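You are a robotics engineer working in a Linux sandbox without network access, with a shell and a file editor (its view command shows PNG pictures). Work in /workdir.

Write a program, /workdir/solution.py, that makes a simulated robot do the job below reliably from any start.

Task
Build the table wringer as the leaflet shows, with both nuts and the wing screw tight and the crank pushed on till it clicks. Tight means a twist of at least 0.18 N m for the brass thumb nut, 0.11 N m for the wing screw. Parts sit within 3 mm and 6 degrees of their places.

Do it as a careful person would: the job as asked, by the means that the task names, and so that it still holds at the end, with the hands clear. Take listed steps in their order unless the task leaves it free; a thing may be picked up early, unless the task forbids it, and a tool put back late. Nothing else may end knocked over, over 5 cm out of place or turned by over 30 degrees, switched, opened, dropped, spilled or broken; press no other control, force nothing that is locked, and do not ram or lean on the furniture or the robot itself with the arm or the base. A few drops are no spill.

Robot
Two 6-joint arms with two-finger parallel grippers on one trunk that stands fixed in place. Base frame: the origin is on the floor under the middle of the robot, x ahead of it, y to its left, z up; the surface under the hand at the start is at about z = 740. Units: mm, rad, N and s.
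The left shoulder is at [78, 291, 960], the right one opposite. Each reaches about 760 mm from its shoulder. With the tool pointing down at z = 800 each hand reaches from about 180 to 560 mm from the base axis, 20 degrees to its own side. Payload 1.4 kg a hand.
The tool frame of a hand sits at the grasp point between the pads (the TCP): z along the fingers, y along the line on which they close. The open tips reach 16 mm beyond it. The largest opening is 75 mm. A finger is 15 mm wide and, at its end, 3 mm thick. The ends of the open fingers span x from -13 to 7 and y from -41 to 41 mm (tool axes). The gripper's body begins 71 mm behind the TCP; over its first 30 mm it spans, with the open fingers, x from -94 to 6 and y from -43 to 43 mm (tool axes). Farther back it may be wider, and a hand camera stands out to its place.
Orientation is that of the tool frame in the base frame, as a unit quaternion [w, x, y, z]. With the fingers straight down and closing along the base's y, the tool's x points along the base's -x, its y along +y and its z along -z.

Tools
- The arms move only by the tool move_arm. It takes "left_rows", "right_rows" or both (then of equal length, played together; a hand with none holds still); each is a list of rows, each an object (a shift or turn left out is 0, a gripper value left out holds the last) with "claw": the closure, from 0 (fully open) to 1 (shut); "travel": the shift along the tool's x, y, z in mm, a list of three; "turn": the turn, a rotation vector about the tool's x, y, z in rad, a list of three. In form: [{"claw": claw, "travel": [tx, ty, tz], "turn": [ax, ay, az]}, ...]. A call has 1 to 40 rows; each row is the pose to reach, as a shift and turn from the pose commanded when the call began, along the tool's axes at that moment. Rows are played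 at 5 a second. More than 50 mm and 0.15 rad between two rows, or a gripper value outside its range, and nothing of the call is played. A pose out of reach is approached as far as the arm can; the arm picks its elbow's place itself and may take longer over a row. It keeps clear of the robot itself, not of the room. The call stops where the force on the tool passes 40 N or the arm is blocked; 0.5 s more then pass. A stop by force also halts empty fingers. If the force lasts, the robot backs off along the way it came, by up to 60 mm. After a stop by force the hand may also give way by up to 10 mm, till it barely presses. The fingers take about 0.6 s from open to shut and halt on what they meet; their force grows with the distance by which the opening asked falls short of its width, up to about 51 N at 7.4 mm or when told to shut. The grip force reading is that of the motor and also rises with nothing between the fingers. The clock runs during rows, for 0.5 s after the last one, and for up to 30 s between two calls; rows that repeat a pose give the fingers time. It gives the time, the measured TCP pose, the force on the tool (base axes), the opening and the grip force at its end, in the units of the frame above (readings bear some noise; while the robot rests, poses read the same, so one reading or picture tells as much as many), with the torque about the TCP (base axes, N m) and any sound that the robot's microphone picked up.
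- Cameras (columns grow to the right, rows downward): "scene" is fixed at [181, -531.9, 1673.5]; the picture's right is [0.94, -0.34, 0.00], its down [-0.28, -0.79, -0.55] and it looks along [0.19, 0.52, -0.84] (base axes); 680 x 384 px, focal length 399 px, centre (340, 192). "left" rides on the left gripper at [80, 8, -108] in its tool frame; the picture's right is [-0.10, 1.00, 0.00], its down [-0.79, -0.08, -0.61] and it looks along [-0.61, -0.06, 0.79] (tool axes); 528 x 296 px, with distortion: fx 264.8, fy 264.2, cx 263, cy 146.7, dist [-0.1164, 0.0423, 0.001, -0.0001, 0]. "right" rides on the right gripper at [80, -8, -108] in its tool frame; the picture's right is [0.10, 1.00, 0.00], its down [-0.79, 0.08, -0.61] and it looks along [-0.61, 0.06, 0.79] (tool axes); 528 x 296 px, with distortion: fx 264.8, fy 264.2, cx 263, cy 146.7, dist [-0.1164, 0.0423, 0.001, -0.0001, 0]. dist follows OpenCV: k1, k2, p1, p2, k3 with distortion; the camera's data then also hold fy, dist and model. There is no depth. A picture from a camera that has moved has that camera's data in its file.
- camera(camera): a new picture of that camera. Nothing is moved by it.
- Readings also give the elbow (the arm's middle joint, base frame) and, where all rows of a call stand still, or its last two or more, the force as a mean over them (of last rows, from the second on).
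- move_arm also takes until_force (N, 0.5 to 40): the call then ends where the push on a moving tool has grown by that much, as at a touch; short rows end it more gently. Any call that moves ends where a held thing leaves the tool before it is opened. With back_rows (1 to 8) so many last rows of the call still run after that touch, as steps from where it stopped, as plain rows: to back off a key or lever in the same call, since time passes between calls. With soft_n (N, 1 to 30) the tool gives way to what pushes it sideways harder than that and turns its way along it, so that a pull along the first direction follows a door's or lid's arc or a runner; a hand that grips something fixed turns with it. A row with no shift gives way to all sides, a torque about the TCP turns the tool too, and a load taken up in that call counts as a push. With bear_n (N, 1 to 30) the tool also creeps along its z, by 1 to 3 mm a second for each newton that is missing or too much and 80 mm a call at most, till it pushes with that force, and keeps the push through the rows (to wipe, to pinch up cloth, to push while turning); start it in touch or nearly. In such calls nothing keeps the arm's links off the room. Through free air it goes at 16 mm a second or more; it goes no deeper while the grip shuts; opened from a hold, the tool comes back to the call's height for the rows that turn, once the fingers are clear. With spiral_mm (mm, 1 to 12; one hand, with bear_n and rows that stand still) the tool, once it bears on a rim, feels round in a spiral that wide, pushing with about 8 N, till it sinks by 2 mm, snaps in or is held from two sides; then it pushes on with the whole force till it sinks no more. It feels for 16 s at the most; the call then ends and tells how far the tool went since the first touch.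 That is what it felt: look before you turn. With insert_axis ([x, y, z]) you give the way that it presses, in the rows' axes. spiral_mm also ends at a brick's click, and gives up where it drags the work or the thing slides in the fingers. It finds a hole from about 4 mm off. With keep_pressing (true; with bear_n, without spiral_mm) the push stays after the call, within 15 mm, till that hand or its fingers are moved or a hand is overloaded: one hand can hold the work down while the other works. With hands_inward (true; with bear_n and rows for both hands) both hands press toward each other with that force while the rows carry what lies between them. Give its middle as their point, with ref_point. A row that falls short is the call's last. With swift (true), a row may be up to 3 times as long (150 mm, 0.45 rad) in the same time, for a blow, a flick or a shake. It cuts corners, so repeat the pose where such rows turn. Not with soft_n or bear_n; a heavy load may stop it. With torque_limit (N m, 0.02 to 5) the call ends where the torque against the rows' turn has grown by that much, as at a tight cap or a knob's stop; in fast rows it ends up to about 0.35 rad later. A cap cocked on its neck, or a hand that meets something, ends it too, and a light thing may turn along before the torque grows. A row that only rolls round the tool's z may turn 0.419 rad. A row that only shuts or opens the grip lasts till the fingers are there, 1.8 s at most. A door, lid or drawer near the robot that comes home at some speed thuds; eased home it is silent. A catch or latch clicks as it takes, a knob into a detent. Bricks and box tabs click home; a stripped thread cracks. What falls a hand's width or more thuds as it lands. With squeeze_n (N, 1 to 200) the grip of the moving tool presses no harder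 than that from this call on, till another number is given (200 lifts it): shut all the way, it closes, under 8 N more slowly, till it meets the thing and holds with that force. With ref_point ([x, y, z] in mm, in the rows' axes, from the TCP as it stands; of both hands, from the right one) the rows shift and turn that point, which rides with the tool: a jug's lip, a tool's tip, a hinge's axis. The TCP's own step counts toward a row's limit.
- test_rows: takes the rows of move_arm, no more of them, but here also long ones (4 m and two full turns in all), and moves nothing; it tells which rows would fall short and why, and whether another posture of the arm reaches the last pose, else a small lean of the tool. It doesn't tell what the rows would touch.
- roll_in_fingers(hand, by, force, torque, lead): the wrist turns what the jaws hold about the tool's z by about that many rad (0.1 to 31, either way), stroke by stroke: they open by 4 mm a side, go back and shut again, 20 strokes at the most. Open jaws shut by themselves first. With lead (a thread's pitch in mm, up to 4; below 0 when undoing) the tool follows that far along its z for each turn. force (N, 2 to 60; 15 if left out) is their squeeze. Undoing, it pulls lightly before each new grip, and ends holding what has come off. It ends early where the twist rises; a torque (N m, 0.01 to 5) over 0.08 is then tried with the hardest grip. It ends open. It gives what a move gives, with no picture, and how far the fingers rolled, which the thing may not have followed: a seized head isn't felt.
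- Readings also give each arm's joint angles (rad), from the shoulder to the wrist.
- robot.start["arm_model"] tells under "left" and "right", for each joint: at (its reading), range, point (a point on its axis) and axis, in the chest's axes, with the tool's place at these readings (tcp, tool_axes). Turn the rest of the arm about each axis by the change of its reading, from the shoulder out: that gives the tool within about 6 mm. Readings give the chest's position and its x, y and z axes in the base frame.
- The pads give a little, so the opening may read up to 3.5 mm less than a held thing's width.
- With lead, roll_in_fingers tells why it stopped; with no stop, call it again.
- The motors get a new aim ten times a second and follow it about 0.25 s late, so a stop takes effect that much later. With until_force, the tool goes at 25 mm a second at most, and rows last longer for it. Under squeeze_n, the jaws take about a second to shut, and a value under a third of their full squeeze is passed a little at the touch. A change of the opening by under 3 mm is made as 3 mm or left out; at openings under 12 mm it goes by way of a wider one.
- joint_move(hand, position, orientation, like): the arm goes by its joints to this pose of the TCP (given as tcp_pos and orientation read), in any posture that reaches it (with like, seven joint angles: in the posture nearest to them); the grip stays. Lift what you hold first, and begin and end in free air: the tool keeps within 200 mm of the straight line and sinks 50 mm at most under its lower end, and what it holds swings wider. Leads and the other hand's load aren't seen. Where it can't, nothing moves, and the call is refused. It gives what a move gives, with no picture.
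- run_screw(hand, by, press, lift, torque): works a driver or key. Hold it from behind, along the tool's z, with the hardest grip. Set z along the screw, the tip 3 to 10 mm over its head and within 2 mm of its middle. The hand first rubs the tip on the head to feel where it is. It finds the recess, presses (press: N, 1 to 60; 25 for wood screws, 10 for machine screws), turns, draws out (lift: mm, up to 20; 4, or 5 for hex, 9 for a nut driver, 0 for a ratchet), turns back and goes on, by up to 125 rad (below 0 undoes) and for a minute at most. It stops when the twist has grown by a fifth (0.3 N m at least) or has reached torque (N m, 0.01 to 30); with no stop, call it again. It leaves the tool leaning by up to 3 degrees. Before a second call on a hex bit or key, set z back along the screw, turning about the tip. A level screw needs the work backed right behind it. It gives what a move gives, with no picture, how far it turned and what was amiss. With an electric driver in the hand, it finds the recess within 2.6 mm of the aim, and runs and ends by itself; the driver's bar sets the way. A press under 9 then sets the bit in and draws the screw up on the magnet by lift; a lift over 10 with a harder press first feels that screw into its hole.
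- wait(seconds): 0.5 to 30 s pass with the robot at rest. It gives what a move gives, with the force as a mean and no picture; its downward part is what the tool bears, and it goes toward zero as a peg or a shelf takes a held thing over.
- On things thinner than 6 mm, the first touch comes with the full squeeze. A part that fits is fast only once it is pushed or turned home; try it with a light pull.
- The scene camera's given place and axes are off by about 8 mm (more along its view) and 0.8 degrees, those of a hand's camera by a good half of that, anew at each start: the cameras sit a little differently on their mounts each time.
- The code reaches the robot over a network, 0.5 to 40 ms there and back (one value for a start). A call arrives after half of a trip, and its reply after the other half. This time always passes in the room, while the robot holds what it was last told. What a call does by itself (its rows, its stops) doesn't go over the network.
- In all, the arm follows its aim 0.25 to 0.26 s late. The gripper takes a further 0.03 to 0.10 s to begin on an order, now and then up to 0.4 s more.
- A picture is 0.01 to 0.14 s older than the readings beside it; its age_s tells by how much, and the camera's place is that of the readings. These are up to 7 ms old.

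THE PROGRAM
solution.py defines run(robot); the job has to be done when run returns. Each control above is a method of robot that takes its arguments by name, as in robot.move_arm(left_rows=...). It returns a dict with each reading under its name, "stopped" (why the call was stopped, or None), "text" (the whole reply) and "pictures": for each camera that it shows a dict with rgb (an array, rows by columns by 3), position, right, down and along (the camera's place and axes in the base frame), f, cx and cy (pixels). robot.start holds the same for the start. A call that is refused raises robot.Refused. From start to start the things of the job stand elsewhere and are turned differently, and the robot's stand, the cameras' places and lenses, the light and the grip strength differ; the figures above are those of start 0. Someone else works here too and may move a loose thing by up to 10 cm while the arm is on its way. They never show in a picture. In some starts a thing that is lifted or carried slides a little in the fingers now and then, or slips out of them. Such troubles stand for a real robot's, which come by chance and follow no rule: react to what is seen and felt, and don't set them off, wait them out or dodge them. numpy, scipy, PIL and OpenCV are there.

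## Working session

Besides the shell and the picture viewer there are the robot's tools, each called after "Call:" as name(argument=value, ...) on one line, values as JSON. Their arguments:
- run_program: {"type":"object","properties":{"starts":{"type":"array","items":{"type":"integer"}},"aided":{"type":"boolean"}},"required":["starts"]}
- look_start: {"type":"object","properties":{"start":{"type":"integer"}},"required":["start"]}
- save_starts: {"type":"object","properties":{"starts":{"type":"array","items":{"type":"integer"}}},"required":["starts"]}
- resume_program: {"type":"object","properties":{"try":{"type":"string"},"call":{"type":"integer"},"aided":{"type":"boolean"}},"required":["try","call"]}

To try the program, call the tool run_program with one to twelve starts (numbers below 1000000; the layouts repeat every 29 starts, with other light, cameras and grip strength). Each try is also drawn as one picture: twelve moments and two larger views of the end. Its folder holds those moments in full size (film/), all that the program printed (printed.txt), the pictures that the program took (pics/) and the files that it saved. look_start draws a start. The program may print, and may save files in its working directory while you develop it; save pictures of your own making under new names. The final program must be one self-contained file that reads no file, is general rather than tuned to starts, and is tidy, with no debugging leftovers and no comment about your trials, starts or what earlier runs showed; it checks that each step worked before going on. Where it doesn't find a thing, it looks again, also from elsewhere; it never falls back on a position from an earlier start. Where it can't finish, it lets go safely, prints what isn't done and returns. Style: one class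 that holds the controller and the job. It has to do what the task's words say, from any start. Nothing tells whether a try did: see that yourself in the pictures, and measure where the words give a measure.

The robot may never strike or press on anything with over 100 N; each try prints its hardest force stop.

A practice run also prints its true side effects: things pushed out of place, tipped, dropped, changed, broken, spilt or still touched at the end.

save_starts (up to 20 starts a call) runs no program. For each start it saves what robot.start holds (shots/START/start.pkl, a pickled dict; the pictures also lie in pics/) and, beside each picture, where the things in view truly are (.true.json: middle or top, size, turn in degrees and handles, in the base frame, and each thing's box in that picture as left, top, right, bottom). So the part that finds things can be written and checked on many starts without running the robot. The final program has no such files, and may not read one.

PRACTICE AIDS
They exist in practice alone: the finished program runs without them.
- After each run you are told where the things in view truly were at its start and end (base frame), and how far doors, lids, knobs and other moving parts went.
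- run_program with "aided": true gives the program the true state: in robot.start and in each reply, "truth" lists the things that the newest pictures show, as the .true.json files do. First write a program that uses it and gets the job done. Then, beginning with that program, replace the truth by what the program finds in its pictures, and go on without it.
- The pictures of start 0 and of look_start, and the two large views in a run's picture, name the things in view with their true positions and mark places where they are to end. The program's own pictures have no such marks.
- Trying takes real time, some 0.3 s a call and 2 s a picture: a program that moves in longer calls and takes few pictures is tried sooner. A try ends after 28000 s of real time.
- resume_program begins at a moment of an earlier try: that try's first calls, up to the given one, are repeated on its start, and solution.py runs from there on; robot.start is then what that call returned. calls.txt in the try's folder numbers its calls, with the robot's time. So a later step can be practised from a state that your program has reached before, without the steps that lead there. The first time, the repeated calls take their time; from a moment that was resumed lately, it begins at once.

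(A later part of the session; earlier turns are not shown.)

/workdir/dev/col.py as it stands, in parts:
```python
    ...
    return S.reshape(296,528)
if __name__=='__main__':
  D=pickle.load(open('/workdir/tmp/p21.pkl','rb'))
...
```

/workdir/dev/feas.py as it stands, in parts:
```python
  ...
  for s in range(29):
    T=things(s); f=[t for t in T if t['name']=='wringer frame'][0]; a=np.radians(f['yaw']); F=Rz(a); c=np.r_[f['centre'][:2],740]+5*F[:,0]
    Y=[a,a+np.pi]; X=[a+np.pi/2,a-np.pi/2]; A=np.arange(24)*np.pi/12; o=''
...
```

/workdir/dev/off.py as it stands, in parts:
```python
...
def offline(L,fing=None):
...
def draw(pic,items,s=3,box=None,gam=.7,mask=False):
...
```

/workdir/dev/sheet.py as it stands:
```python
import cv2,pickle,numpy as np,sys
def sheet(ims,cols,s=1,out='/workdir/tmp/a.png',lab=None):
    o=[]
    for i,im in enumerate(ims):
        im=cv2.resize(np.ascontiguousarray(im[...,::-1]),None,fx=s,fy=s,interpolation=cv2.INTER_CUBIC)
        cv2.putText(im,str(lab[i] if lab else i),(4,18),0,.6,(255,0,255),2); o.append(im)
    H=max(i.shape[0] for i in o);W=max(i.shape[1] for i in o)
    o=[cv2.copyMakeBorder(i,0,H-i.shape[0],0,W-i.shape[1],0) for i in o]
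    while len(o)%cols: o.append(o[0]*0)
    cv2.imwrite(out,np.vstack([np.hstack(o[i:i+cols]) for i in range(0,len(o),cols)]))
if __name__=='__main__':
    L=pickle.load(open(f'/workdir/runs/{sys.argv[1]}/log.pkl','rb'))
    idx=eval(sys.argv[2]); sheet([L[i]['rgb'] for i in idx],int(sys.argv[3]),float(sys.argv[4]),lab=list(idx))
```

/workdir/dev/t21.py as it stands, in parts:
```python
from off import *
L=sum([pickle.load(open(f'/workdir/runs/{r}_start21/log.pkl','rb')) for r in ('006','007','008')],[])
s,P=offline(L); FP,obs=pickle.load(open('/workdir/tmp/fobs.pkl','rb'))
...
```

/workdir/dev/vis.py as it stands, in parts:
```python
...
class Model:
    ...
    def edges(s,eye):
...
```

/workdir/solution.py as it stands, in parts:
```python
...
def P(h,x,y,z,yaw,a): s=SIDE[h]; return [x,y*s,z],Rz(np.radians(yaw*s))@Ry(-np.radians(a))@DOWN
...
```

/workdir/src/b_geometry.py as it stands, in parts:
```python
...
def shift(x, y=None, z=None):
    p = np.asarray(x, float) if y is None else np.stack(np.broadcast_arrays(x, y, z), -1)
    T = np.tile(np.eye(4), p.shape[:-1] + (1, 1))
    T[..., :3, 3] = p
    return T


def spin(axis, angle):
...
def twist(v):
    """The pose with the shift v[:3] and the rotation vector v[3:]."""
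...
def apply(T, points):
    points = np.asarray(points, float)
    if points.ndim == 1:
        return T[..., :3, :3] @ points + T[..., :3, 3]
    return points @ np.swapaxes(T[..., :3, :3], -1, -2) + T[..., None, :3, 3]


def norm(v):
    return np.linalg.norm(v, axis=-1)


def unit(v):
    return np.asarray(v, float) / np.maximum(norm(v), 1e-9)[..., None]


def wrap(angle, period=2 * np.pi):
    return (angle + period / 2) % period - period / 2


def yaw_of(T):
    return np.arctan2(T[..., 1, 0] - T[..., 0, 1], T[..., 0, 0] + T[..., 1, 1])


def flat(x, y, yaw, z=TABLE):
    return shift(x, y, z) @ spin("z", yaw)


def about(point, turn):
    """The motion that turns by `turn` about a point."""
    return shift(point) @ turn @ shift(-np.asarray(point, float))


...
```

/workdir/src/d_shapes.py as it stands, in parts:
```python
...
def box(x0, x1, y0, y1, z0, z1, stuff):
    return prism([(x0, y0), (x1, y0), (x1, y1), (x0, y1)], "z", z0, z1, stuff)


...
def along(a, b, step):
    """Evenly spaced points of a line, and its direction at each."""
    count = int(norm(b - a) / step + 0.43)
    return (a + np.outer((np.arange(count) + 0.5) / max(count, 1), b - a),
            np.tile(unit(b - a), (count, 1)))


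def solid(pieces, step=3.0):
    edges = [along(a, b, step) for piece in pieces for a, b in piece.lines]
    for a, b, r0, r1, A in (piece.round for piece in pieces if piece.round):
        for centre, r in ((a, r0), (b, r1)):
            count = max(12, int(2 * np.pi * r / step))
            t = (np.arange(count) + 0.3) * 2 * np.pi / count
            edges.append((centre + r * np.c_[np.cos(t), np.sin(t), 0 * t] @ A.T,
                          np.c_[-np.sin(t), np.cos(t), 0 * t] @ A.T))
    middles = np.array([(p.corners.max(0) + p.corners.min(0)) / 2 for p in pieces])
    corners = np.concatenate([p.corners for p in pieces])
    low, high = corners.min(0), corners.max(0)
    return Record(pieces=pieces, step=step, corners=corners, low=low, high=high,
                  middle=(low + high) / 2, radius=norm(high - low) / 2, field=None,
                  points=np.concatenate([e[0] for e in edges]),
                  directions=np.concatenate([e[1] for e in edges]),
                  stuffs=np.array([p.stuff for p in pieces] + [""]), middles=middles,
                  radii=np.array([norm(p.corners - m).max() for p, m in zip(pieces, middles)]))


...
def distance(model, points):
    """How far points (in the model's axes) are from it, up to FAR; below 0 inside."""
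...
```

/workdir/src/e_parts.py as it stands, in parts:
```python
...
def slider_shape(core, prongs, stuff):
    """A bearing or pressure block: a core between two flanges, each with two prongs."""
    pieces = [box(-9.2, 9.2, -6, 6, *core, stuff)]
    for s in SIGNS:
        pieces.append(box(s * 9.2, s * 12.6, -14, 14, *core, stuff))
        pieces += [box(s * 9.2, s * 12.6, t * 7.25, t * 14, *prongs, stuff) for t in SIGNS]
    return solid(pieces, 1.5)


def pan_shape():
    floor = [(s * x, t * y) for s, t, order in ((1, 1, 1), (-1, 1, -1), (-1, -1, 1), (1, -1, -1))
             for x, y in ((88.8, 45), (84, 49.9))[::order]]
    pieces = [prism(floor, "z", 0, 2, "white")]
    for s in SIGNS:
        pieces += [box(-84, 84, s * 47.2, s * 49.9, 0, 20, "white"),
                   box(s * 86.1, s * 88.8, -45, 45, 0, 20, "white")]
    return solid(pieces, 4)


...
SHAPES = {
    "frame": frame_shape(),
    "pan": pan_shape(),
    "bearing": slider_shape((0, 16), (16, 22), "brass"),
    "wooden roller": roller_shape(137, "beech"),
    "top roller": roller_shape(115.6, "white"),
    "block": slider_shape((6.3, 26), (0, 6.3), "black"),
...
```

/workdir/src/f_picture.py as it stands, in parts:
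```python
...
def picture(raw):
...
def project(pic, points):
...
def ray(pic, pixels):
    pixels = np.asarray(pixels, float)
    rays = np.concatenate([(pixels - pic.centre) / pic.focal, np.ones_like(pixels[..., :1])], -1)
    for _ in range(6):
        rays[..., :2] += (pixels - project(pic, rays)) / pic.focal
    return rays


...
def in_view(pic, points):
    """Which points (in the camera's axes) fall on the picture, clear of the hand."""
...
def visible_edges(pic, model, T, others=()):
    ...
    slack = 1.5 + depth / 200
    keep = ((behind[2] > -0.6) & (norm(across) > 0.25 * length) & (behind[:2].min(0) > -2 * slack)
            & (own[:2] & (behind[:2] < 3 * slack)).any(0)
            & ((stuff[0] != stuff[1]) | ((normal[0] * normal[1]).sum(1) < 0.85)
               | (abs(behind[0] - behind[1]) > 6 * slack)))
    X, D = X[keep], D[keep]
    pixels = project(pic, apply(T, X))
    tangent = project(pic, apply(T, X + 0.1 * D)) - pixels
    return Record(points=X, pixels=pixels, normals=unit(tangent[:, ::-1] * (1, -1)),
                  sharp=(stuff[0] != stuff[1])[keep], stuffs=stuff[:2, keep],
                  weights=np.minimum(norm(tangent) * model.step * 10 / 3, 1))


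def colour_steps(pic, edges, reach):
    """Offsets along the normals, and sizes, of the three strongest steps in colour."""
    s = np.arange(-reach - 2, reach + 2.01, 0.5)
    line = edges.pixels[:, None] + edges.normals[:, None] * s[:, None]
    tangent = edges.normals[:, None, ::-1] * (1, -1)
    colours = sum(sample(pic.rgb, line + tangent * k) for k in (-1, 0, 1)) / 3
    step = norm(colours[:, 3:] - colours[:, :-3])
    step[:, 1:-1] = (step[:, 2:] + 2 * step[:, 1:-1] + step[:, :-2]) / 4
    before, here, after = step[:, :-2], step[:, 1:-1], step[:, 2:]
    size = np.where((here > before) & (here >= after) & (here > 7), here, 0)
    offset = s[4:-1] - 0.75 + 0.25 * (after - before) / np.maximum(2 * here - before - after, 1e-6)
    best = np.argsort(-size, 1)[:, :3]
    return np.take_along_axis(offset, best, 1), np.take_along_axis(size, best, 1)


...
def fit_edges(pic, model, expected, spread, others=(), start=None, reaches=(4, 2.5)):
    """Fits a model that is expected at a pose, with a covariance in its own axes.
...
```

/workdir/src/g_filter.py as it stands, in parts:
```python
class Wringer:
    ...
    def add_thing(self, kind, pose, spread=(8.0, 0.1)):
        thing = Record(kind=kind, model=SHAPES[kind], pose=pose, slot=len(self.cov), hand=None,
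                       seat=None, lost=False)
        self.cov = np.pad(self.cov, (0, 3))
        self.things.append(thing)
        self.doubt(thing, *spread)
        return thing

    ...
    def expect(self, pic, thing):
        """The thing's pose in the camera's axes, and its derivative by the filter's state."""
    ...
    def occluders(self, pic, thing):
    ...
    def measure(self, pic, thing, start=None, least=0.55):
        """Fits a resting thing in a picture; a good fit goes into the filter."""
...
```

```bash
cd /workdir/src; cat >> f_picture.py <<'E'
# Colours against the table's: log of red over green, log of blue over green, log of brightness.
COLOURS = {
    "green": ((-0.38, -0.16, -1.4), (-0.54, -0.12, -0.75), (-0.3, -0.04, -0.4)),
    "red": ((0.8, -0.06, -1.2), (0.8, 0.02, -0.5), (0.4, 0.06, -0.05)),
    "blue": ((-0.2, 0.25, -1.1), (-0.18, 0.3, -0.45), (-0.1, 0.22, 0.05)),
    "black": ((0, 0.02, -2.1), (-0.02, 0.03, -1.5), (-0.05, 0.11, -1.0)),
    "brass": ((0.24, -0.6, -1.3), (0.24, -0.7, -0.85), (0.18, -0.52, -0.5), (0.13, -0.33, 0)),
    "yellow": ((0.14, -0.85, -0.87), (0.11, -0.69, -0.34), (0.08, -0.45, -0.05)),
    "wood": ((0.19, -0.32, -0.85), (0.17, -0.25, -0.33), (0.12, -0.16, 0)),
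    "beech": ((0.35, -0.37, -1.05), (0.3, -0.3, -0.45), (0.22, -0.16, -0.1)),
    "steel": ((-0.02, 0.02, -0.85), (-0.03, 0.06, -0.35), (-0.02, 0.11, 0.1)),
    "hole": ((0.1, -0.05, -2.2), (0.2, -0.35, -1.5), (0, 0, -1.3)),
    "white": ((0, 0.07, 0.42), (0.01, 0.03, 0.25)),
    "paper": ((0, 0.08, 0.35), (0, 0.06, 0.1)),
}


def colour_odds(pic, ground):
    """For each stuff, a map of how much likelier it is than the table.

    `ground` marks the pixels that should mostly show the table."""
    logs = np.log(cv2.GaussianBlur(pic.rgb, (0, 0), 0.7) + 8)
    tone = np.stack([logs[..., 0] - logs[..., 1], logs[..., 2] - logs[..., 1], logs.mean(2)], -1)
    rows, columns = np.mgrid[:pic.size[1], :pic.size[0]]
    u, v = (columns - pic.centre[0]) / 264, (rows - pic.centre[1]) / 264
    terms = np.stack([1 + 0 * u, u, v, u * u + v * v], -1).astype("f4")
    pick = (ground if ground.sum() > 2000 else ~pic.hidden) & (rows % 3 == 0) & (columns % 3 == 0)
    tones, rows = tone[pick], terms[pick]
    slack = np.array([0.025, 0.03, 0.15])
    seeds = tones[::max(len(tones) // 80, 1)]
    alike = norm((tones - seeds[:, None]) / slack) < 1.2
    table = np.r_[[seeds[alike.sum(1).argmax()]], np.zeros((3, 3))]
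    for _ in range(4):
        good = norm((tones - rows @ table) / slack) < 1.5
        A = rows[good]
        table = np.linalg.solve(A.T @ A + np.diag([1e-6, 10, 10, 10]), A.T @ tones[good])
    tone -= terms @ table.astype("f4")

    def likeness(mean, spread):
        return np.exp(-0.5 * (((tone - np.float32(mean)) / np.float32(spread)) ** 2).sum(-1))

    likes = {stuff: np.max([likeness(c, (0.05 + 0.2 * abs(c[0]), 0.06 + 0.18 * abs(c[1]),
                                         0.3 if c[2] < 0.05 else 0.17)) for c in colours], 0)
             for stuff, colours in COLOURS.items()}
    bare = np.maximum(3 * likeness((0, 0, 0), (0.035, 0.04, 0.1)),
                      0.7 * likeness((0, -0.03, -0.3), (0.04, 0.05, 0.2)))
    rest = np.log(bare + 0.02 + 0.12 * np.max(list(likes.values()), 0))
    return {stuff: np.clip(np.log(like + 0.02) - rest, -2, 2) for stuff, like in likes.items()}


def paint(pic, model, T, border=0):
    """A small image of the model's piece numbers (-1 for none), and its place in the picture."""
    order = np.argsort(-norm(apply(T, model.middles)))
    hulls = {}
    for k in order:
        corners = model.pieces[k].corners
        if model.radii[k] > 120:
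            corners = np.concatenate([corners + (c - corners) * f for c in corners
                                      for f in (0, 0.25, 0.5)])
        points = apply(T, corners)
        points = points[points[:, 2] > 15]
        if len(points) > 2:
            hulls[k] = np.clip(project(pic, points), -150, pic.size + 150)
    if not hulls:
        return np.full((1, 1), -1, "i2"), np.array([-99, -99])
    pixels = np.concatenate(list(hulls.values()))
    origin = np.floor(pixels.min(0)).astype(int) - border
    image = np.full(np.ceil(pixels.max(0) - origin).astype(int)[::-1] + border + 1, -1, "i2")
    for k, hull in hulls.items():
        hull = hull - origin
        hull -= 0.35 * unit(hull - hull.mean(0))
        cv2.fillConvexPoly(image, cv2.convexHull((8 * hull).round().astype("i4")), int(k), shift=3)
    return image, origin


def cut_out(image, origin, shape):
    """A window of an image, with zeros where it lies outside."""
    place = np.float32([[1, 0, -origin[0]], [0, 1, -origin[1]]])
    return cv2.warpAffine(image, place, (int(shape[1]), int(shape[0])), flags=cv2.INTER_NEAREST)


def match_colours(pic, free, model, T, window):
    """Slides a model over the picture's free pixels, by up to `window`, to where its colours are.

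    Gives the pose there, the summed and the mean odds, and the share of it that is in sight."""
    image, origin = paint(pic, model, T, 4)
    stuffs, body = model.stuffs[image], (image >= 0).astype("f4")
    corner, shape = origin - window, np.add(image.shape, 2 * window)
    free = cut_out(free, corner, shape)
    rim = cv2.dilate(body, np.ones((9, 9))) - cv2.dilate(body, np.ones((3, 3)))
    gain = np.zeros((2 * window + 1,) * 2, "f4")
    for stuff in set(model.stuffs[:-1]):
        odds = cut_out(pic.odds[stuff], corner, shape) * free
        gain += cv2.matchTemplate(odds, (stuffs == stuff).astype("f4"), cv2.TM_CCORR)
        if stuff == model.stuffs[0] and stuff != "steel":
            gain -= cv2.matchTemplate(np.maximum(odds, 0), rim, cv2.TM_CCORR)
    row, column = np.unravel_index(gain.argmax(), gain.shape)
    area = (free[row:row + image.shape[0], column:column + image.shape[1]] * body).sum()
    middle = origin + np.array(image.shape[::-1]) / 2
    a, b = unit(ray(pic, [middle, middle + (column - window, row - window)]))
    return Record(T=twist(np.r_[0, 0, 0, np.cross(a, b)]) @ T, gain=gain.max(), area=area,
                  colour=gain.max() / max(area, 20), sight=area / max(body.sum(), 1))


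E
cat > h_find.py <<'E'
    # -- finding things by their colours and shapes ---------------------------------------------

    def on_level(self, pic, pixels, z):
        """The points at height z that pixels show."""
        eye = self.eye(pic)
        rays = ray(pic, pixels) @ eye[:3, :3].T
        return eye[:3, 3] + rays * (z - eye[2, 3]) / np.minimum(rays[..., 2:], -1e-3)

    def free_pixels(self, pic, but=None):
        """The pixels that neither the hand nor a known thing explains."""
        if pic.odds is None:
            coarse = np.stack(np.meshgrid(*(np.arange(4, n, 8) for n in pic.size)), -1)
            points = self.on_level(pic, coarse, TABLE)
            inside = (abs(points[..., 0] - 470) < 230) & (abs(points[..., 1]) < 560)
            ground = cv2.resize(inside.astype("u1"), tuple(pic.size), interpolation=cv2.INTER_NEAREST)
            pic.odds = colour_odds(pic, (ground > 0) & ~pic.hidden)
        taken = np.zeros(pic.hidden.shape, "u1")
        for model, T in self.occluders(pic, but):
            if but is None or norm(apply(T, model.middle)) < norm(
                    apply(inv(self.eye(pic)) @ but.pose, but.model.middle)) + 30:
                image, origin = paint(pic, model, T)
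                taken |= cut_out((image >= 0).astype("u1"), -origin, taken.shape)
        return (~pic.hidden & (cv2.dilate(taken, np.ones((3, 3))) == 0)).astype("f4")

    def slide(self, pic, free, kind, poses, window):
        """The best of some poses, moved along the table to where the thing's colours are."""
        model, eye = SHAPES[kind], self.eye(pic)
        matches = [match_colours(pic, free, model, inv(eye) @ pose, window) for pose in poses]
        best = int(np.argmax([m.gain for m in matches]))
        match, middle = matches[best], apply(poses[best], model.middle)
        target = self.on_level(pic, project(pic, apply(match.T, model.middle)), middle[2])
        match.pose = shift(target - middle) @ poses[best]
        return match

    def guesses(self, pic, free, kind, tried):
        """Poses at which a thing of this kind may lie, from the patches of its colour."""
        model, folds, eye = SHAPES[kind], FOLDS.get(kind, 2), self.eye(pic)
        lying = LYING.get(kind, np.eye(4))
        middle = apply(lying, model.middle)
        stuff = "hole" if kind == "collar" else model.stuffs[0]
        mask = ((pic.odds[stuff] > 0.3) & (free > 0)).astype("u1")
        if kind != "collar":
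            mask = cv2.morphologyEx(mask, cv2.MORPH_CLOSE, np.ones((3 if model.radius < 200 else 15,) * 2))
        _, _, stats, centres = cv2.connectedComponentsWithStats(mask)
        for area, centre in zip(stats[1:, cv2.CC_STAT_AREA], centres[1:]):
            point = self.on_level(pic, centre, TABLE + 0.6 * middle[2])
            if area < 6 or not (110 < point[0] < 900 and abs(point[1]) < 760):
                continue
            place = shift(point[0], point[1], TABLE)
            image, _ = paint(pic, model, inv(eye) @ place @ shift(-middle * (1, 1, 0)) @ lying)
            ratio = area / max((model.stuffs[image] == stuff).sum(), 1)
            if not 0.2 < ratio < (8 if kind == "collar" else 3) or any(
                    norm(point[:2] - old) < 0.35 * model.radius for old in tried):
                continue
            step = np.clip(10 / model.radius, 10 * DEG, 20 * DEG)
            yaws = np.arange(0, 2 * np.pi / folds - 0.01, step) if folds else np.zeros(1)
            if kind == "leaflet":
                yaws = np.arange(-2, 3) * step
            scale = pic.focal[0] / norm(point - eye[:3, 3])
            match = self.slide(pic, free, kind, place @ spin("z", yaws) @ shift(-middle * (1, 1, 0))
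                               @ lying, int(0.6 * model.radius * scale) + 3)
            for turns in ((-0.5, 0, 0.5), (-0.25, 0, 0.25)) if folds else ():
                poses = about(apply(match.pose, model.middle), spin("z", np.multiply(turns, step)))
                match = self.slide(pic, free, kind, poses @ match.pose, 6)
            if match.colour > (0 if kind == "collar" else 0.25) and match.sight > 0.3:
                if match.sight > 0.85:
                    tried.append(point[:2])
                yield match.pose

    def judge(self, kind, pose, views):
        """How well a thing at this pose agrees with all pictures, and a bettered pose."""
        model, merits, weights, poses = SHAPES[kind], [], [], []
        for pic, free in views:
            back = inv(self.eye(pic))
            middle = apply(back @ pose, model.middle)
            if middle[2] < 50 or (abs(project(pic, middle) - pic.centre) > pic.centre + 60).any():
                continue
            scale = pic.focal[0] / norm(middle)
            match = self.slide(pic, free, kind, [pose], int(8 * scale) + 2)
            if match.sight < (0.7 if model.radius < 40 else 0.3):
                continue
            R = pose[:3, :3]
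            spread = np.zeros((6, 6))
            spread[:3, :3] = R.T @ np.diag([9, 9, 0.5]) @ R
            spread[3:, 3:] = R.T @ np.diag([3e-5, 3e-5, 0.01]) @ R
            fit = fit_edges(pic, model, back @ match.pose, spread, self.occluders(pic, None),
                            reaches=(2.5,) if model.radius < 40 else (5, 2.5))
            merits.append(fit.share + 0.3 * min(match.colour + 0.6 * (kind == "collar"), 1.3))
            weights.append((scale * match.sight) ** 3)
            turn = yaw_of(inv(back) @ fit.T @ inv(pose))
            centre = apply(inv(back) @ fit.T, model.middle)
            poses.append(shift((centre - apply(pose, model.middle)) * (1, 1, 0))
                         @ about(apply(pose, model.middle), spin("z", turn)) @ pose)
        if not merits:
            return 0, pose
        best = np.argmax(np.multiply(merits, weights))
        return (np.dot(merits, weights) + 0.6 * 0.03) / (sum(weights) + 0.03), poses[best]

    def find(self, wanted, pics):
        """Looks for things ({kind: number}) in pictures; gives (kind, pose) of those it finds."""
        views = [(pic, self.free_pixels(pic)) for pic in pics]
        rated = []
        for kind in wanted:
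            tried, judged = [], []
            for pose in [pose for view in views for pose in self.guesses(*view, kind, tried)]:
                if not any(self.same(kind, pose, old, 6, 0.15) for old in judged):
                    judged.append(pose)
                    rated.append((*self.judge(kind, pose, views), kind))
        found = []
        self.rated = rated
        for merit, pose, kind in sorted(rated, key=lambda r: -r[0]):
            middle = apply(pose, SHAPES[kind].middle)
            others = found + [(t.kind, t.pose) for t in self.things if not (t.hand or t.lost)]
            crowded = any(distance(SHAPES[k], apply(inv(T), [middle]))[0] < 7
                          or (k == kind and norm(middle - apply(T, SHAPES[k].middle)) < 25)
                          for k, T in others if k != "cradle")
            if merit > 0.8 and not crowded and sum(k == kind for k, _ in found) < wanted[kind]:
                found.append((kind, pose))
        return found

    @staticmethod
    def same(kind, A, B, mm, rad):
        folds = FOLDS.get(kind, 2)
        turn = wrap(yaw_of(A @ inv(B)), 2 * np.pi / folds) if folds else 0
        return norm(A[:3, 3] - B[:3, 3]) < mm and abs(turn) < rad

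    def locate(self, pic, thing, least=0.55):
        """Measures a thing; where its place in the picture is unsure, its colours lead the way."""
        expected, H = self.expect(pic, thing)
        middle = apply(expected, thing.model.middle)
        if middle[2] < 30 or not in_view(pic, apply(expected, thing.model.points[::5])).any():
            return Record(good=False, count=0, share=0)
        sigma = np.sqrt(np.trace(H[:3] @ self.cov @ H[:3].T)) * pic.focal[0] / norm(middle)
        start = None
        if sigma > 3:
            free, start = self.free_pixels(pic, thing), expected
            for window in (int(min(2.5 * sigma, 70)), 6):
                start = match_colours(pic, free, thing.model, start, window).T
        return self.measure(pic, thing, start, least)

E
cd ../dev; sed -i 's/\[a-g\]_/[a-h]_/' off.py; cat > det.py <<'E'
from off import *
NAMES={'wringer frame':'frame','drip pan':'pan','bronze bearing':'bearing','pressure block':'block','leaf spring':'spring','top beam':'beam','steel collar':'collar','feed board':'board','cloth guide':'guide','brass thumb nut':'nut','wing screw':'screw'}
GROUPS=[{'leaflet':1},{'beam':1,'pan':1,'wooden roller':1,'spring':1},{'top roller':1,'board':2,'crank':1},{'holder':1,'screw':1,'block':2,'bearing':2,'nut':2,'guide':2,'collar':2}]
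def survey(s,P,v=False):
    t=time.time()
    G=[]
    for pic in P:
        free=s.free_pixels(pic)
        for pose in s.guesses(pic,free,'frame',[]): G.append((s.slide(pic,free,'frame',[pose],4).gain,pose))
    F=s.add_thing('frame',max(G,key=lambda g:g[0])[1],(25,.12))
    for rnd in range(2):
      for pic in sorted(P,key=lambda p:-(p.odds['green']>1).sum()):
        if not getattr(pic,'done',0):
            f=s.locate(pic,F,.6); pic.done=f.good
            if v: print(pic.hand[0],round(f.share,2),int(f.count),f.good,end=' | ')
    if v: print('t',time.time()-t)
    for g in GROUPS:
        for k,pose in s.find(g,P):
            th=s.add_thing(k,pose,(6,.08))
            for pic in P: s.locate(pic,th,.7)
            if k=='top roller':
                w=[x for x in s.things if x.kind=='wooden roller'][0]; c=(w.pose[:3,3]+th.pose[:3,3])/2; s.add_thing('cradle',flat(c[0],c[1],yaw_of(w.pose)),(2,.01))
        if v: print('t',round(time.time()-t,1),[(k,round(m,2),p[:2,3].round().tolist()) for m,p,k in sorted(s.rated,key=lambda r:-r[0])[:22]])
    return time.time()-t
if __name__=='__main__':
  ims=[]
  for st in sys.argv[1].split(','):
    L=pickle.load(open(glob.glob(f'/workdir/runs/015_start{st}')[0]+'/log.pkl','rb')); s,P=offline(L); P=[p for p in P if p and p.tag=='survey']
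    dt=survey(s,P,len(sys.argv)>2)
    TR={(t['name'],tuple(t['centre'])) for p in L for t in p['truth'] or []}; o=''
    for n,c in TR:
        k=NAMES.get(n,n); d=[norm(apply(t.pose,t.model.middle)[:2]-c[:2]) for t in s.things if t.kind==k]
        if not d or min(d)>7: o+=f' {k}{c[:2]}:{min(d) if d else -1:.0f}'
    print(st,len(s.things),'t',round(dt),o,[k for g in GROUPS for k in g if sum(t.kind==k for t in s.things)<g[k]])
    ims+=[draw(p,[(t.model,inv(s.eye(p))@t.pose) for t in s.things],2) for p in (P[0],P[1],P[10],P[11])]
  sheet(ims[:8],2,.9)
E
python3 det.py 29,31 v
```

```text
r 0 0 False | r 0.0 0 False | l 0.9 437 True | l 0.88 606 True | r 0 0 False | r 0.8 407 True | l 0.93 293 True | r 0.85 582 True | l 0.9 442 True | l 0.86 432 True | r 0.86 450 True | l 0.83 217 True | r 0 0 False | r 0 0 False | r 0 0 False | t 8.36933970451355
t 9.7 [('leaflet', np.float64(0.97), [690.0, 32.0]), ('leaflet', np.float64(0.91), [690.0, 33.0]), ('leaflet', np.float64(0.88), [685.0, 28.0]), ('leaflet', np.float64(0.84), [686.0, 24.0]), ('leaflet', np.float64(0.73), [688.0, -44.0]), ('leaflet', np.float64(0.58), [720.0, -35.0])]
t 14.1 [('beam', np.float64(1.33), [295.0, 91.0]), ('spring', np.float64(1.29), [354.0, 56.0]), ('wooden roller', np.float64(1.08), [490.0, 448.0]), ('wooden roller', np.float64(1.03), [488.0, 449.0]), ('pan', np.float64(0.88), [338.0, 462.0]), ('wooden roller', np.float64(0.8), [502.0, 444.0]), ('wooden roller', np.float64(0.73), [455.0, -174.0]), ('wooden roller', np.float64(0.72), [462.0, -143.0]), ('wooden roller', np.float64(0.57), [576.0, -192.0]), ('wooden roller', np.float64(0.48), [576.0, -169.0]), ('wooden roller', np.float64(0.27), [341.0, -291.0])]
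t 17.0 [('board', np.float64(1.32), [477.0, -159.0]), ('board', np.float64(1.28), [604.0, -180.0]), ('board', np.float64(1.28), [604.0, -180.0]), ('crank', np.float64(1.21), [300.0, -250.0]), ('board', np.float64(0.99), [535.0, 434.0]), ('board', np.float64(0.98), [534.0, 433.0]), ('board', np.float64(0.98), [534.0, 433.0]), ('top roller', np.float64(0.79), [571.0, 436.0]), ('board', np.float64(0.71), [485.0, 446.0]), ('board', np.float64(0.68), [456.0, -238.0]), ('board', np.float64(0.65), [177.0, -8.0])]
t 23.1 [('guide', np.float64(1.34), [497.0, -275.0]), ('collar', np.float64(1.3), [301.0, -353.0]), ('nut', np.float64(1.3), [374.0, -154.0]), ('holder', np.float64(1.3), [413.0, -271.0]), ('nut', np.float64(1.29), [311.0, -89.0]), ('guide', np.float64(1.29), [274.0, -208.0]), ('bearing', np.float64(1.26), [316.0, 244.0]), ('bearing', np.float64(1.23), [495.0, 276.0]), ('collar', np.float64(1.2), [538.0, -181.0]), ('block', np.float64(1.18), [267.0, -144.0]), ('screw', np.float64(1.17), [520.0, -376.0]), ('block', np.float64(1.15), [455.0, -357.0]), ('collar', np.float64(0.84), [566.0, 332.0]), ('collar', np.float64(0.81), [515.0, -340.0]), ('collar', np.float64(0.79), [518.0, -339.0]), ('collar', np.float64(0.76), [672.0, 778.0]), ('holder', np.float64(0.75), [536.0, 457.0]), ('nut', np.float64(0.75), [318.0, 243.0]), ('nut', np.float64(0.74), [497.0, 277.0]), ('collar', np.float64(0.73), [264.0, -136.0]), ('collar', np.float64(0.72), [273.0, -154.0]), ('nut', np.float64(0.72), [499.0, -278.0])]
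29 21 t 23  collar(532.0, -188.0):9 guide(267.0, -210.0):7 pan(339.0, 459.0):11 wooden roller(493.0, 433.0):8 collar(292.0, -355.0):9 top roller(575.0, 427.0):-1 guide(489.0, -281.0):10 board(471.0, -166.0):8 board(597.0, -189.0):9 nut(368.0, -157.0):7 block(446.0, -363.0):10 ['top roller']
r 0 0 False | l 0.39 694 False | r 0 0 False | l 0.82 343 True | r 0.9 487 True | r 0 0 False | l 0.86 669 True | l 0.92 319 True | l 0.89 537 True | r 0.88 501 True | l 0.93 233 True | r 0.85 224 True | r 0 0 False | l 0.89 686 True | r 0 0 False | r 0 0 False | t 7.159379720687866
t 8.3 [('leaflet', np.float64(0.92), [670.0, 91.0]), ('leaflet', np.float64(0.89), [669.0, 81.0]), ('leaflet', np.float64(0.86), [669.0, 80.0]), ('leaflet', np.float64(0.71), [678.0, 107.0]), ('leaflet', np.float64(0.54), [700.0, 79.0])]
t 14.2 [('beam', np.float64(1.33), [244.0, 118.0]), ('spring', np.float64(1.3), [339.0, 44.0]), ('spring', np.float64(1.29), [339.0, 44.0]), ('spring', np.float64(1.15), [339.0, 49.0]), ('wooden roller', np.float64(1.06), [559.0, 422.0]), ('wooden roller', np.float64(1.03), [554.0, 422.0]), ('wooden roller', np.float64(1.02), [562.0, 422.0]), ('pan', np.float64(0.64), [378.0, 437.0]), ('pan', np.float64(0.63), [378.0, 436.0]), ('wooden roller', np.float64(0.56), [542.0, -135.0]), ('wooden roller', np.float64(0.52), [541.0, -137.0]), ('wooden roller', np.float64(0.43), [586.0, -323.0]), ('wooden roller', np.float64(0.4), [528.0, -132.0]), ('wooden roller', np.float64(0.38), [510.0, -117.0]), ('pan', np.float64(0.35), [626.0, 440.0]), ('wooden roller', np.float64(0.19), [582.0, -286.0]), ('wooden roller', np.float64(0.06), [447.0, -273.0]), ('wooden roller', np.float64(0.03), [489.0, -116.0]), ('wooden roller', np.float64(-0.13), [158.0, 54.0])]
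t 18.2 [('board', np.float64(1.28), [553.0, -129.0]), ('board', np.float64(1.26), [597.0, -314.0]), ('crank', np.float64(1.23), [263.0, -278.0]), ('top roller', np.float64(0.9), [637.0, 425.0]), ('top roller', np.float64(0.9), [637.0, 426.0]), ('board', np.float64(0.88), [602.0, 419.0]), ('board', np.float64(0.86), [602.0, 420.0]), ('board', np.float64(0.85), [602.0, 419.0]), ('board', np.float64(0.8), [551.0, 418.0]), ('board', np.float64(0.79), [551.0, 424.0]), ('top roller', np.float64(0.6), [378.0, 436.0]), ('board', np.float64(0.58), [164.0, 336.0]), ('top roller', np.float64(0.5), [364.0, 440.0]), ('top roller', np.float64(0.48), [372.0, 438.0]), ('top roller', np.float64(0.45), [366.0, 424.0]), ('board', np.float64(0.29), [382.0, -289.0]), ('board', np.float64(0.23), [161.0, 26.0]), ('board', np.float64(0.05), [433.0, -268.0])]
t 22.8 [('guide', np.float64(1.35), [577.0, 16.0]), ('nut', np.float64(1.3), [543.0, -35.0]), ('holder', np.float64(1.28), [385.0, -286.0]), ('nut', np.float64(1.27), [436.0, -185.0]), ('guide', np.float64(1.26), [579.0, -249.0]), ('screw', np.float64(1.24), [334.0, -231.0]), ('collar', np.float64(1.2), [429.0, -397.0]), ('collar', np.float64(1.19), [403.0, -50.0]), ('bearing', np.float64(1.16), [347.0, 301.0]), ('block', np.float64(1.08), [250.0, -96.0]), ('block', np.float64(1.07), [325.0, -391.0]), ('bearing', np.float64(0.91), [266.0, 310.0]), ('collar', np.float64(0.86), [295.0, -203.0]), ('nut', np.float64(0.82), [578.0, 16.0]), ('collar', np.float64(0.79), [258.0, -92.0]), ('collar', np.float64(0.79), [297.0, -207.0]), ('collar', np.float64(0.77), [854.0, -141.0]), ('guide', np.float64(0.74), [435.0, -184.0]), ('collar', np.float64(0.72), [247.0, -106.0]), ('collar', np.float64(0.72), [259.0, -93.0]), ('collar', np.float64(0.71), [332.0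, -397.0]), ('guide', np.float64(0.69), [544.0, -32.0])]
31 22 t 23  screw stand(405.0, -275.0):-1 collar(418.0, -39.0):19 leaflet(779.0, 100.0):33 board(619.0, -300.0):25 guide(591.0, 31.0):20 frame(517.0, 168.0):18 guide(598.0, -235.0):24 collar(451.0, -386.0):25 bearing(354.0, 313.0):13 spring(353.0, 53.0):17 bearing(274.0, 319.0):12 nut(454.0, -174.0):21 block(348.0, -381.0):24 wooden roller(562.0, 425.0):18 beam(255.0, 127.0):14 nut(559.0, -21.0):22 pan(381.0, 448.0):-1 top roller(643.0, 443.0):19 board(570.0, -115.0):22 roller rest(602.0, 439.0):-1 block(266.0, -87.0):18 ['pan']
```

View /workdir/tmp/a.png

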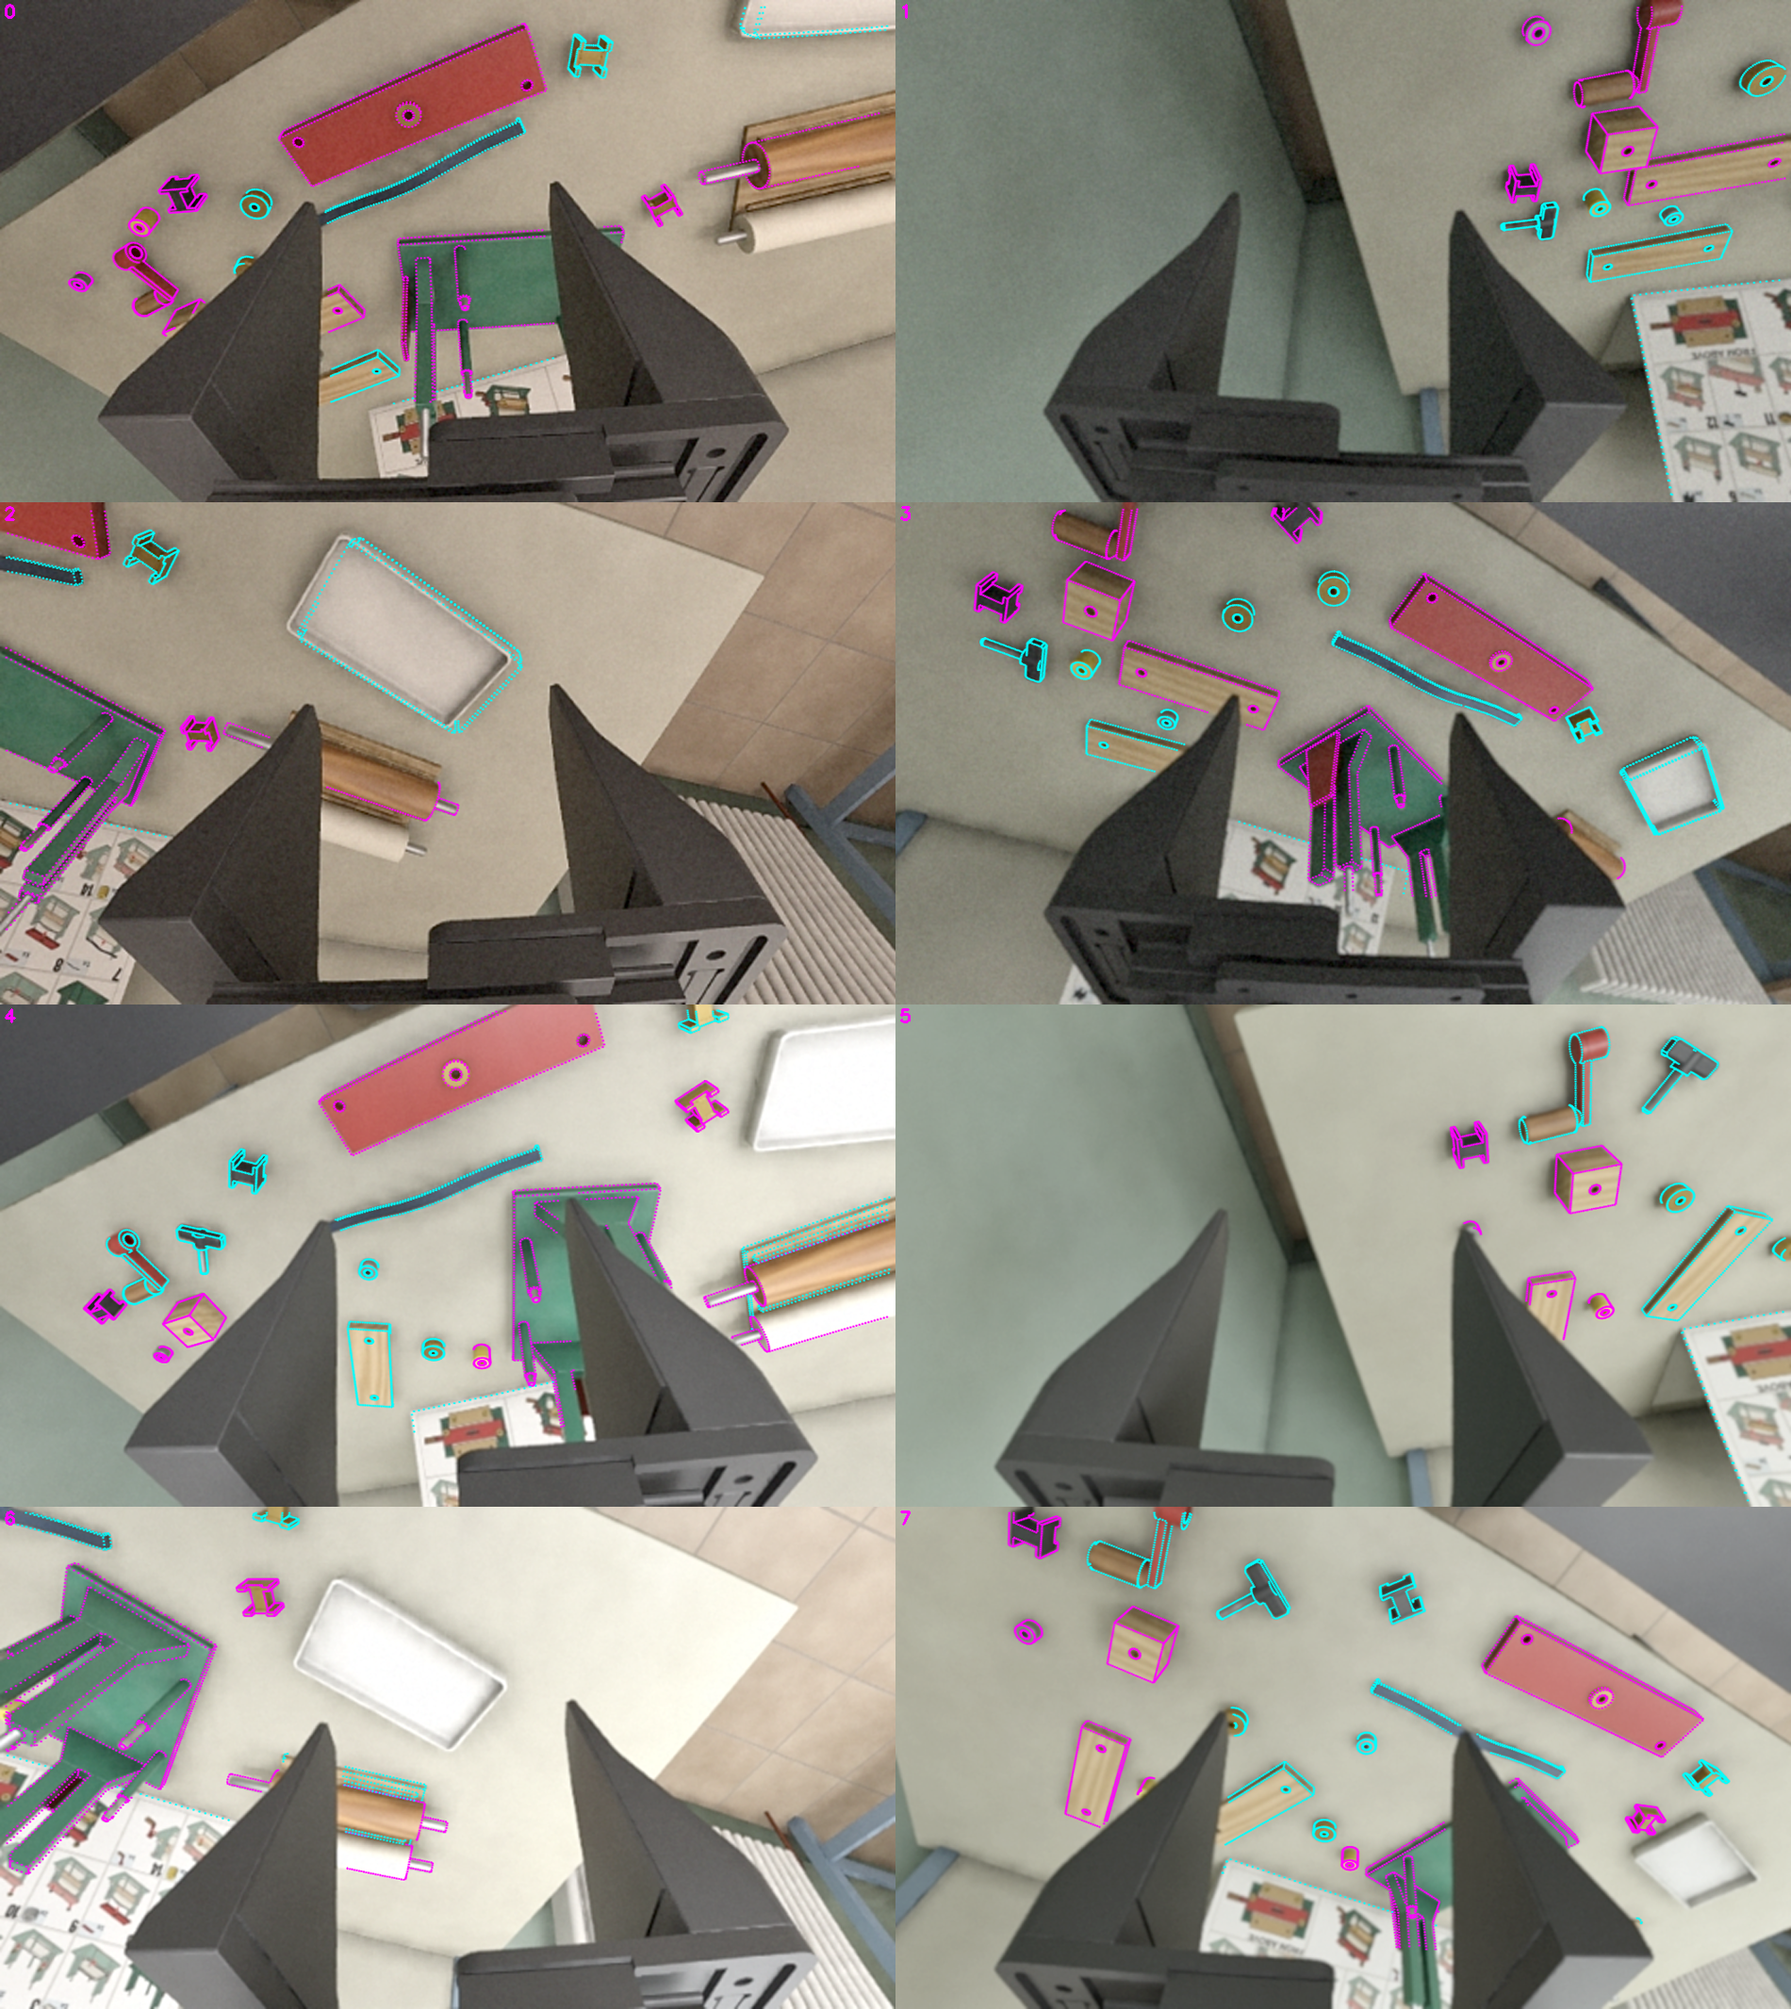

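```bash
cd /workdir; python3 - <<'E'
def sub(p,a,b):
    s=open(p).read(); assert a in s,(p,a); open(p,'w').write(s.replace(a,b))
sub('src/e_parts.py','''        pieces += [box(-84, 84, s * 47.2, s * 49.9, 0, 20, "white"),
                   box(s * 86.1, s * 88.8, -45, 45, 0, 20, "white")]
''','''        for low, high, stuff in ((0, 19.9, "wall"), (19.9, 20, "rim")):
            pieces += [box(-84, 84, s * 47.2, s * 49.9, low, high, stuff),
                       box(s * 86.1, s * 88.8, -45, 45, low, high, stuff)]
''')
sub('src/d_shapes.py','''    edges = [along(a, b, step) for piece in pieces for a, b in piece.lines]
''','''    edges = [along(a, b, step) for piece in pieces for a, b in piece.lines]
''')
sub('src/f_picture.py','''    return Record(points=X, pixels=pixels, normals=unit(tangent[:, ::-1] * (1, -1)),
                  sharp=(stuff[0] != stuff[1])[keep], stuffs=stuff[:2, keep],
                  weights''','''    normals = unit(tangent[:, ::-1] * (1, -1))
    normals *= np.sign(((project(pic, apply(T, X + aside[keep])) - pixels) * normals).sum(1))[:, None]
    light = (stuff[:2, keep] == "rim") * 1 - (stuff[:2, keep] == "hole")
    sharp = (stuff[0] != stuff[1])[keep] & ((stuff[:2, keep] != "wall").all(0) | light.any(0))
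    return Record(points=X, pixels=pixels, normals=normals, sharp=sharp, rise=light[0] - light[1],
                  weights''')
sub('src/f_picture.py','''    step = norm(colours[:, 3:] - colours[:, :-3])
''','''    change = colours[:, 3:] - colours[:, :-3]
    step = norm(change) * (change.sum(-1) * edges.rise[:, None] >= 0)
''')
sub('src/f_picture.py','''"white": ((0, 0.07, 0.42), (0.01, 0.03, 0.25)),''','''"white": ((0, 0.07, 0.42), (0.01, 0.03, 0.25), (0, 0.1, 0.14)),''')
sub('src/f_picture.py','''for stuff in set(model.stuffs[:-1]):''','''for stuff in set(model.stuffs) & set(COLOURS):''')
sub('src/h_find.py','''for k, T in others if k != "cradle")''','''for k, T in others if k != "cradle" or "roller" not in kind)''')
sub('src/h_find.py','''if merit > 0.8 and''','''if merit > (0.85 if SHAPES[kind].radius < 60 else 0.7) and''')
sub('dev/det.py',"{'top roller':1,'board':2,'crank':1},","{'top roller':1},{'board':2,'crank':1},")
sub('dev/det.py',"""    for n,c in TR:
""","""    A=[(apply(t.pose,t.model.middle)[:2],np.array(c[:2])) for n,c in TR for t in s.things if t.kind==NAMES.get(n,n) and t.kind in('frame','beam','spring','wooden roller','board') and norm(apply(t.pose,t.model.middle)[:2]-c[:2])<40]
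    a,b=[np.array([x[i] for x in A])@[1,1j] for i in(0,1)]; r=((a-a.mean())*np.conj(b-b.mean())).sum(); r/=abs(r)
    TR={(n,(z.real,z.imag)) for n,c in TR for z in [np.round((c[0]+1j*c[1]-b.mean())*r+a.mean())] if n not in('leaflet','screw stand','roller rest')}
    for n,c in TR:
""")
sub('dev/det.py',"min(d)>7: o+=f' {k}{c[:2]}:","min(d)>3: o+=f' {k}:")
E
cd dev; python3 det.py 29,31,32,33,37,38 > ../tmp/d1.txt 2>&1 & python3 det.py 40,41,42,46,49,57; wait; cat ../tmp/d1.txt
```

```text
40 20 t 25  guide:14 wooden roller:13 top roller:16 guide:9 pan:14 nut:234 block:412 beam:10 collar:11 nut:7 screw:4 crank:-1 frame:828 collar:9 block:7 board:20 bearing:13 bearing:10 spring:12 board:16 ['crank', 'block', 'nut']
41 23 t 28  []
42 22 t 38  guide:4 spring:4 guide:3 block:4 nut:4 collar:7 board:5 frame:837 collar:4 bearing:3 top roller:7 block:5 board:6 wooden roller:17 pan:4 bearing:3 screw:4 ['leaflet']
46 19 t 27  block:436 guide:-1 collar:240 guide:-1 ['screw', 'block', 'guide']
49 23 t 23  []
57 21 t 40  frame:826 bearing:308 top roller:4 ['leaflet', 'bearing']
29 23 t 22  []
31 23 t 24  []
32 21 t 26  guide:16 board:21 guide:5 bearing:4 beam:4 bearing:5 top roller:3 collar:21 collar:20 board:4 frame:5 block:5 pan:5 spring:5 block:5 ['crank', 'nut']
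33 22 t 38  collar:6 pan:7 beam:5 bearing:6 board:5 frame:785 block:5 guide:6 bearing:9 guide:5 block:5 spring:5 wooden roller:24 board:8 collar:5 top roller:9 ['leaflet']
37 23 t 24  screw:3 collar:3 nut:3 pan:5 frame:3 spring:4 block:5 bearing:4 wooden roller:17 guide:4 bearing:5 top roller:6 crank:4 beam:5 guide:3 []
38 21 t 27  collar:5 board:4 block:4 guide:3 spring:3 bearing:3 guide:5 frame:4 block:223 top roller:6 board:4 bearing:6 wooden roller:17 pan:5 ['block', 'nut']
```

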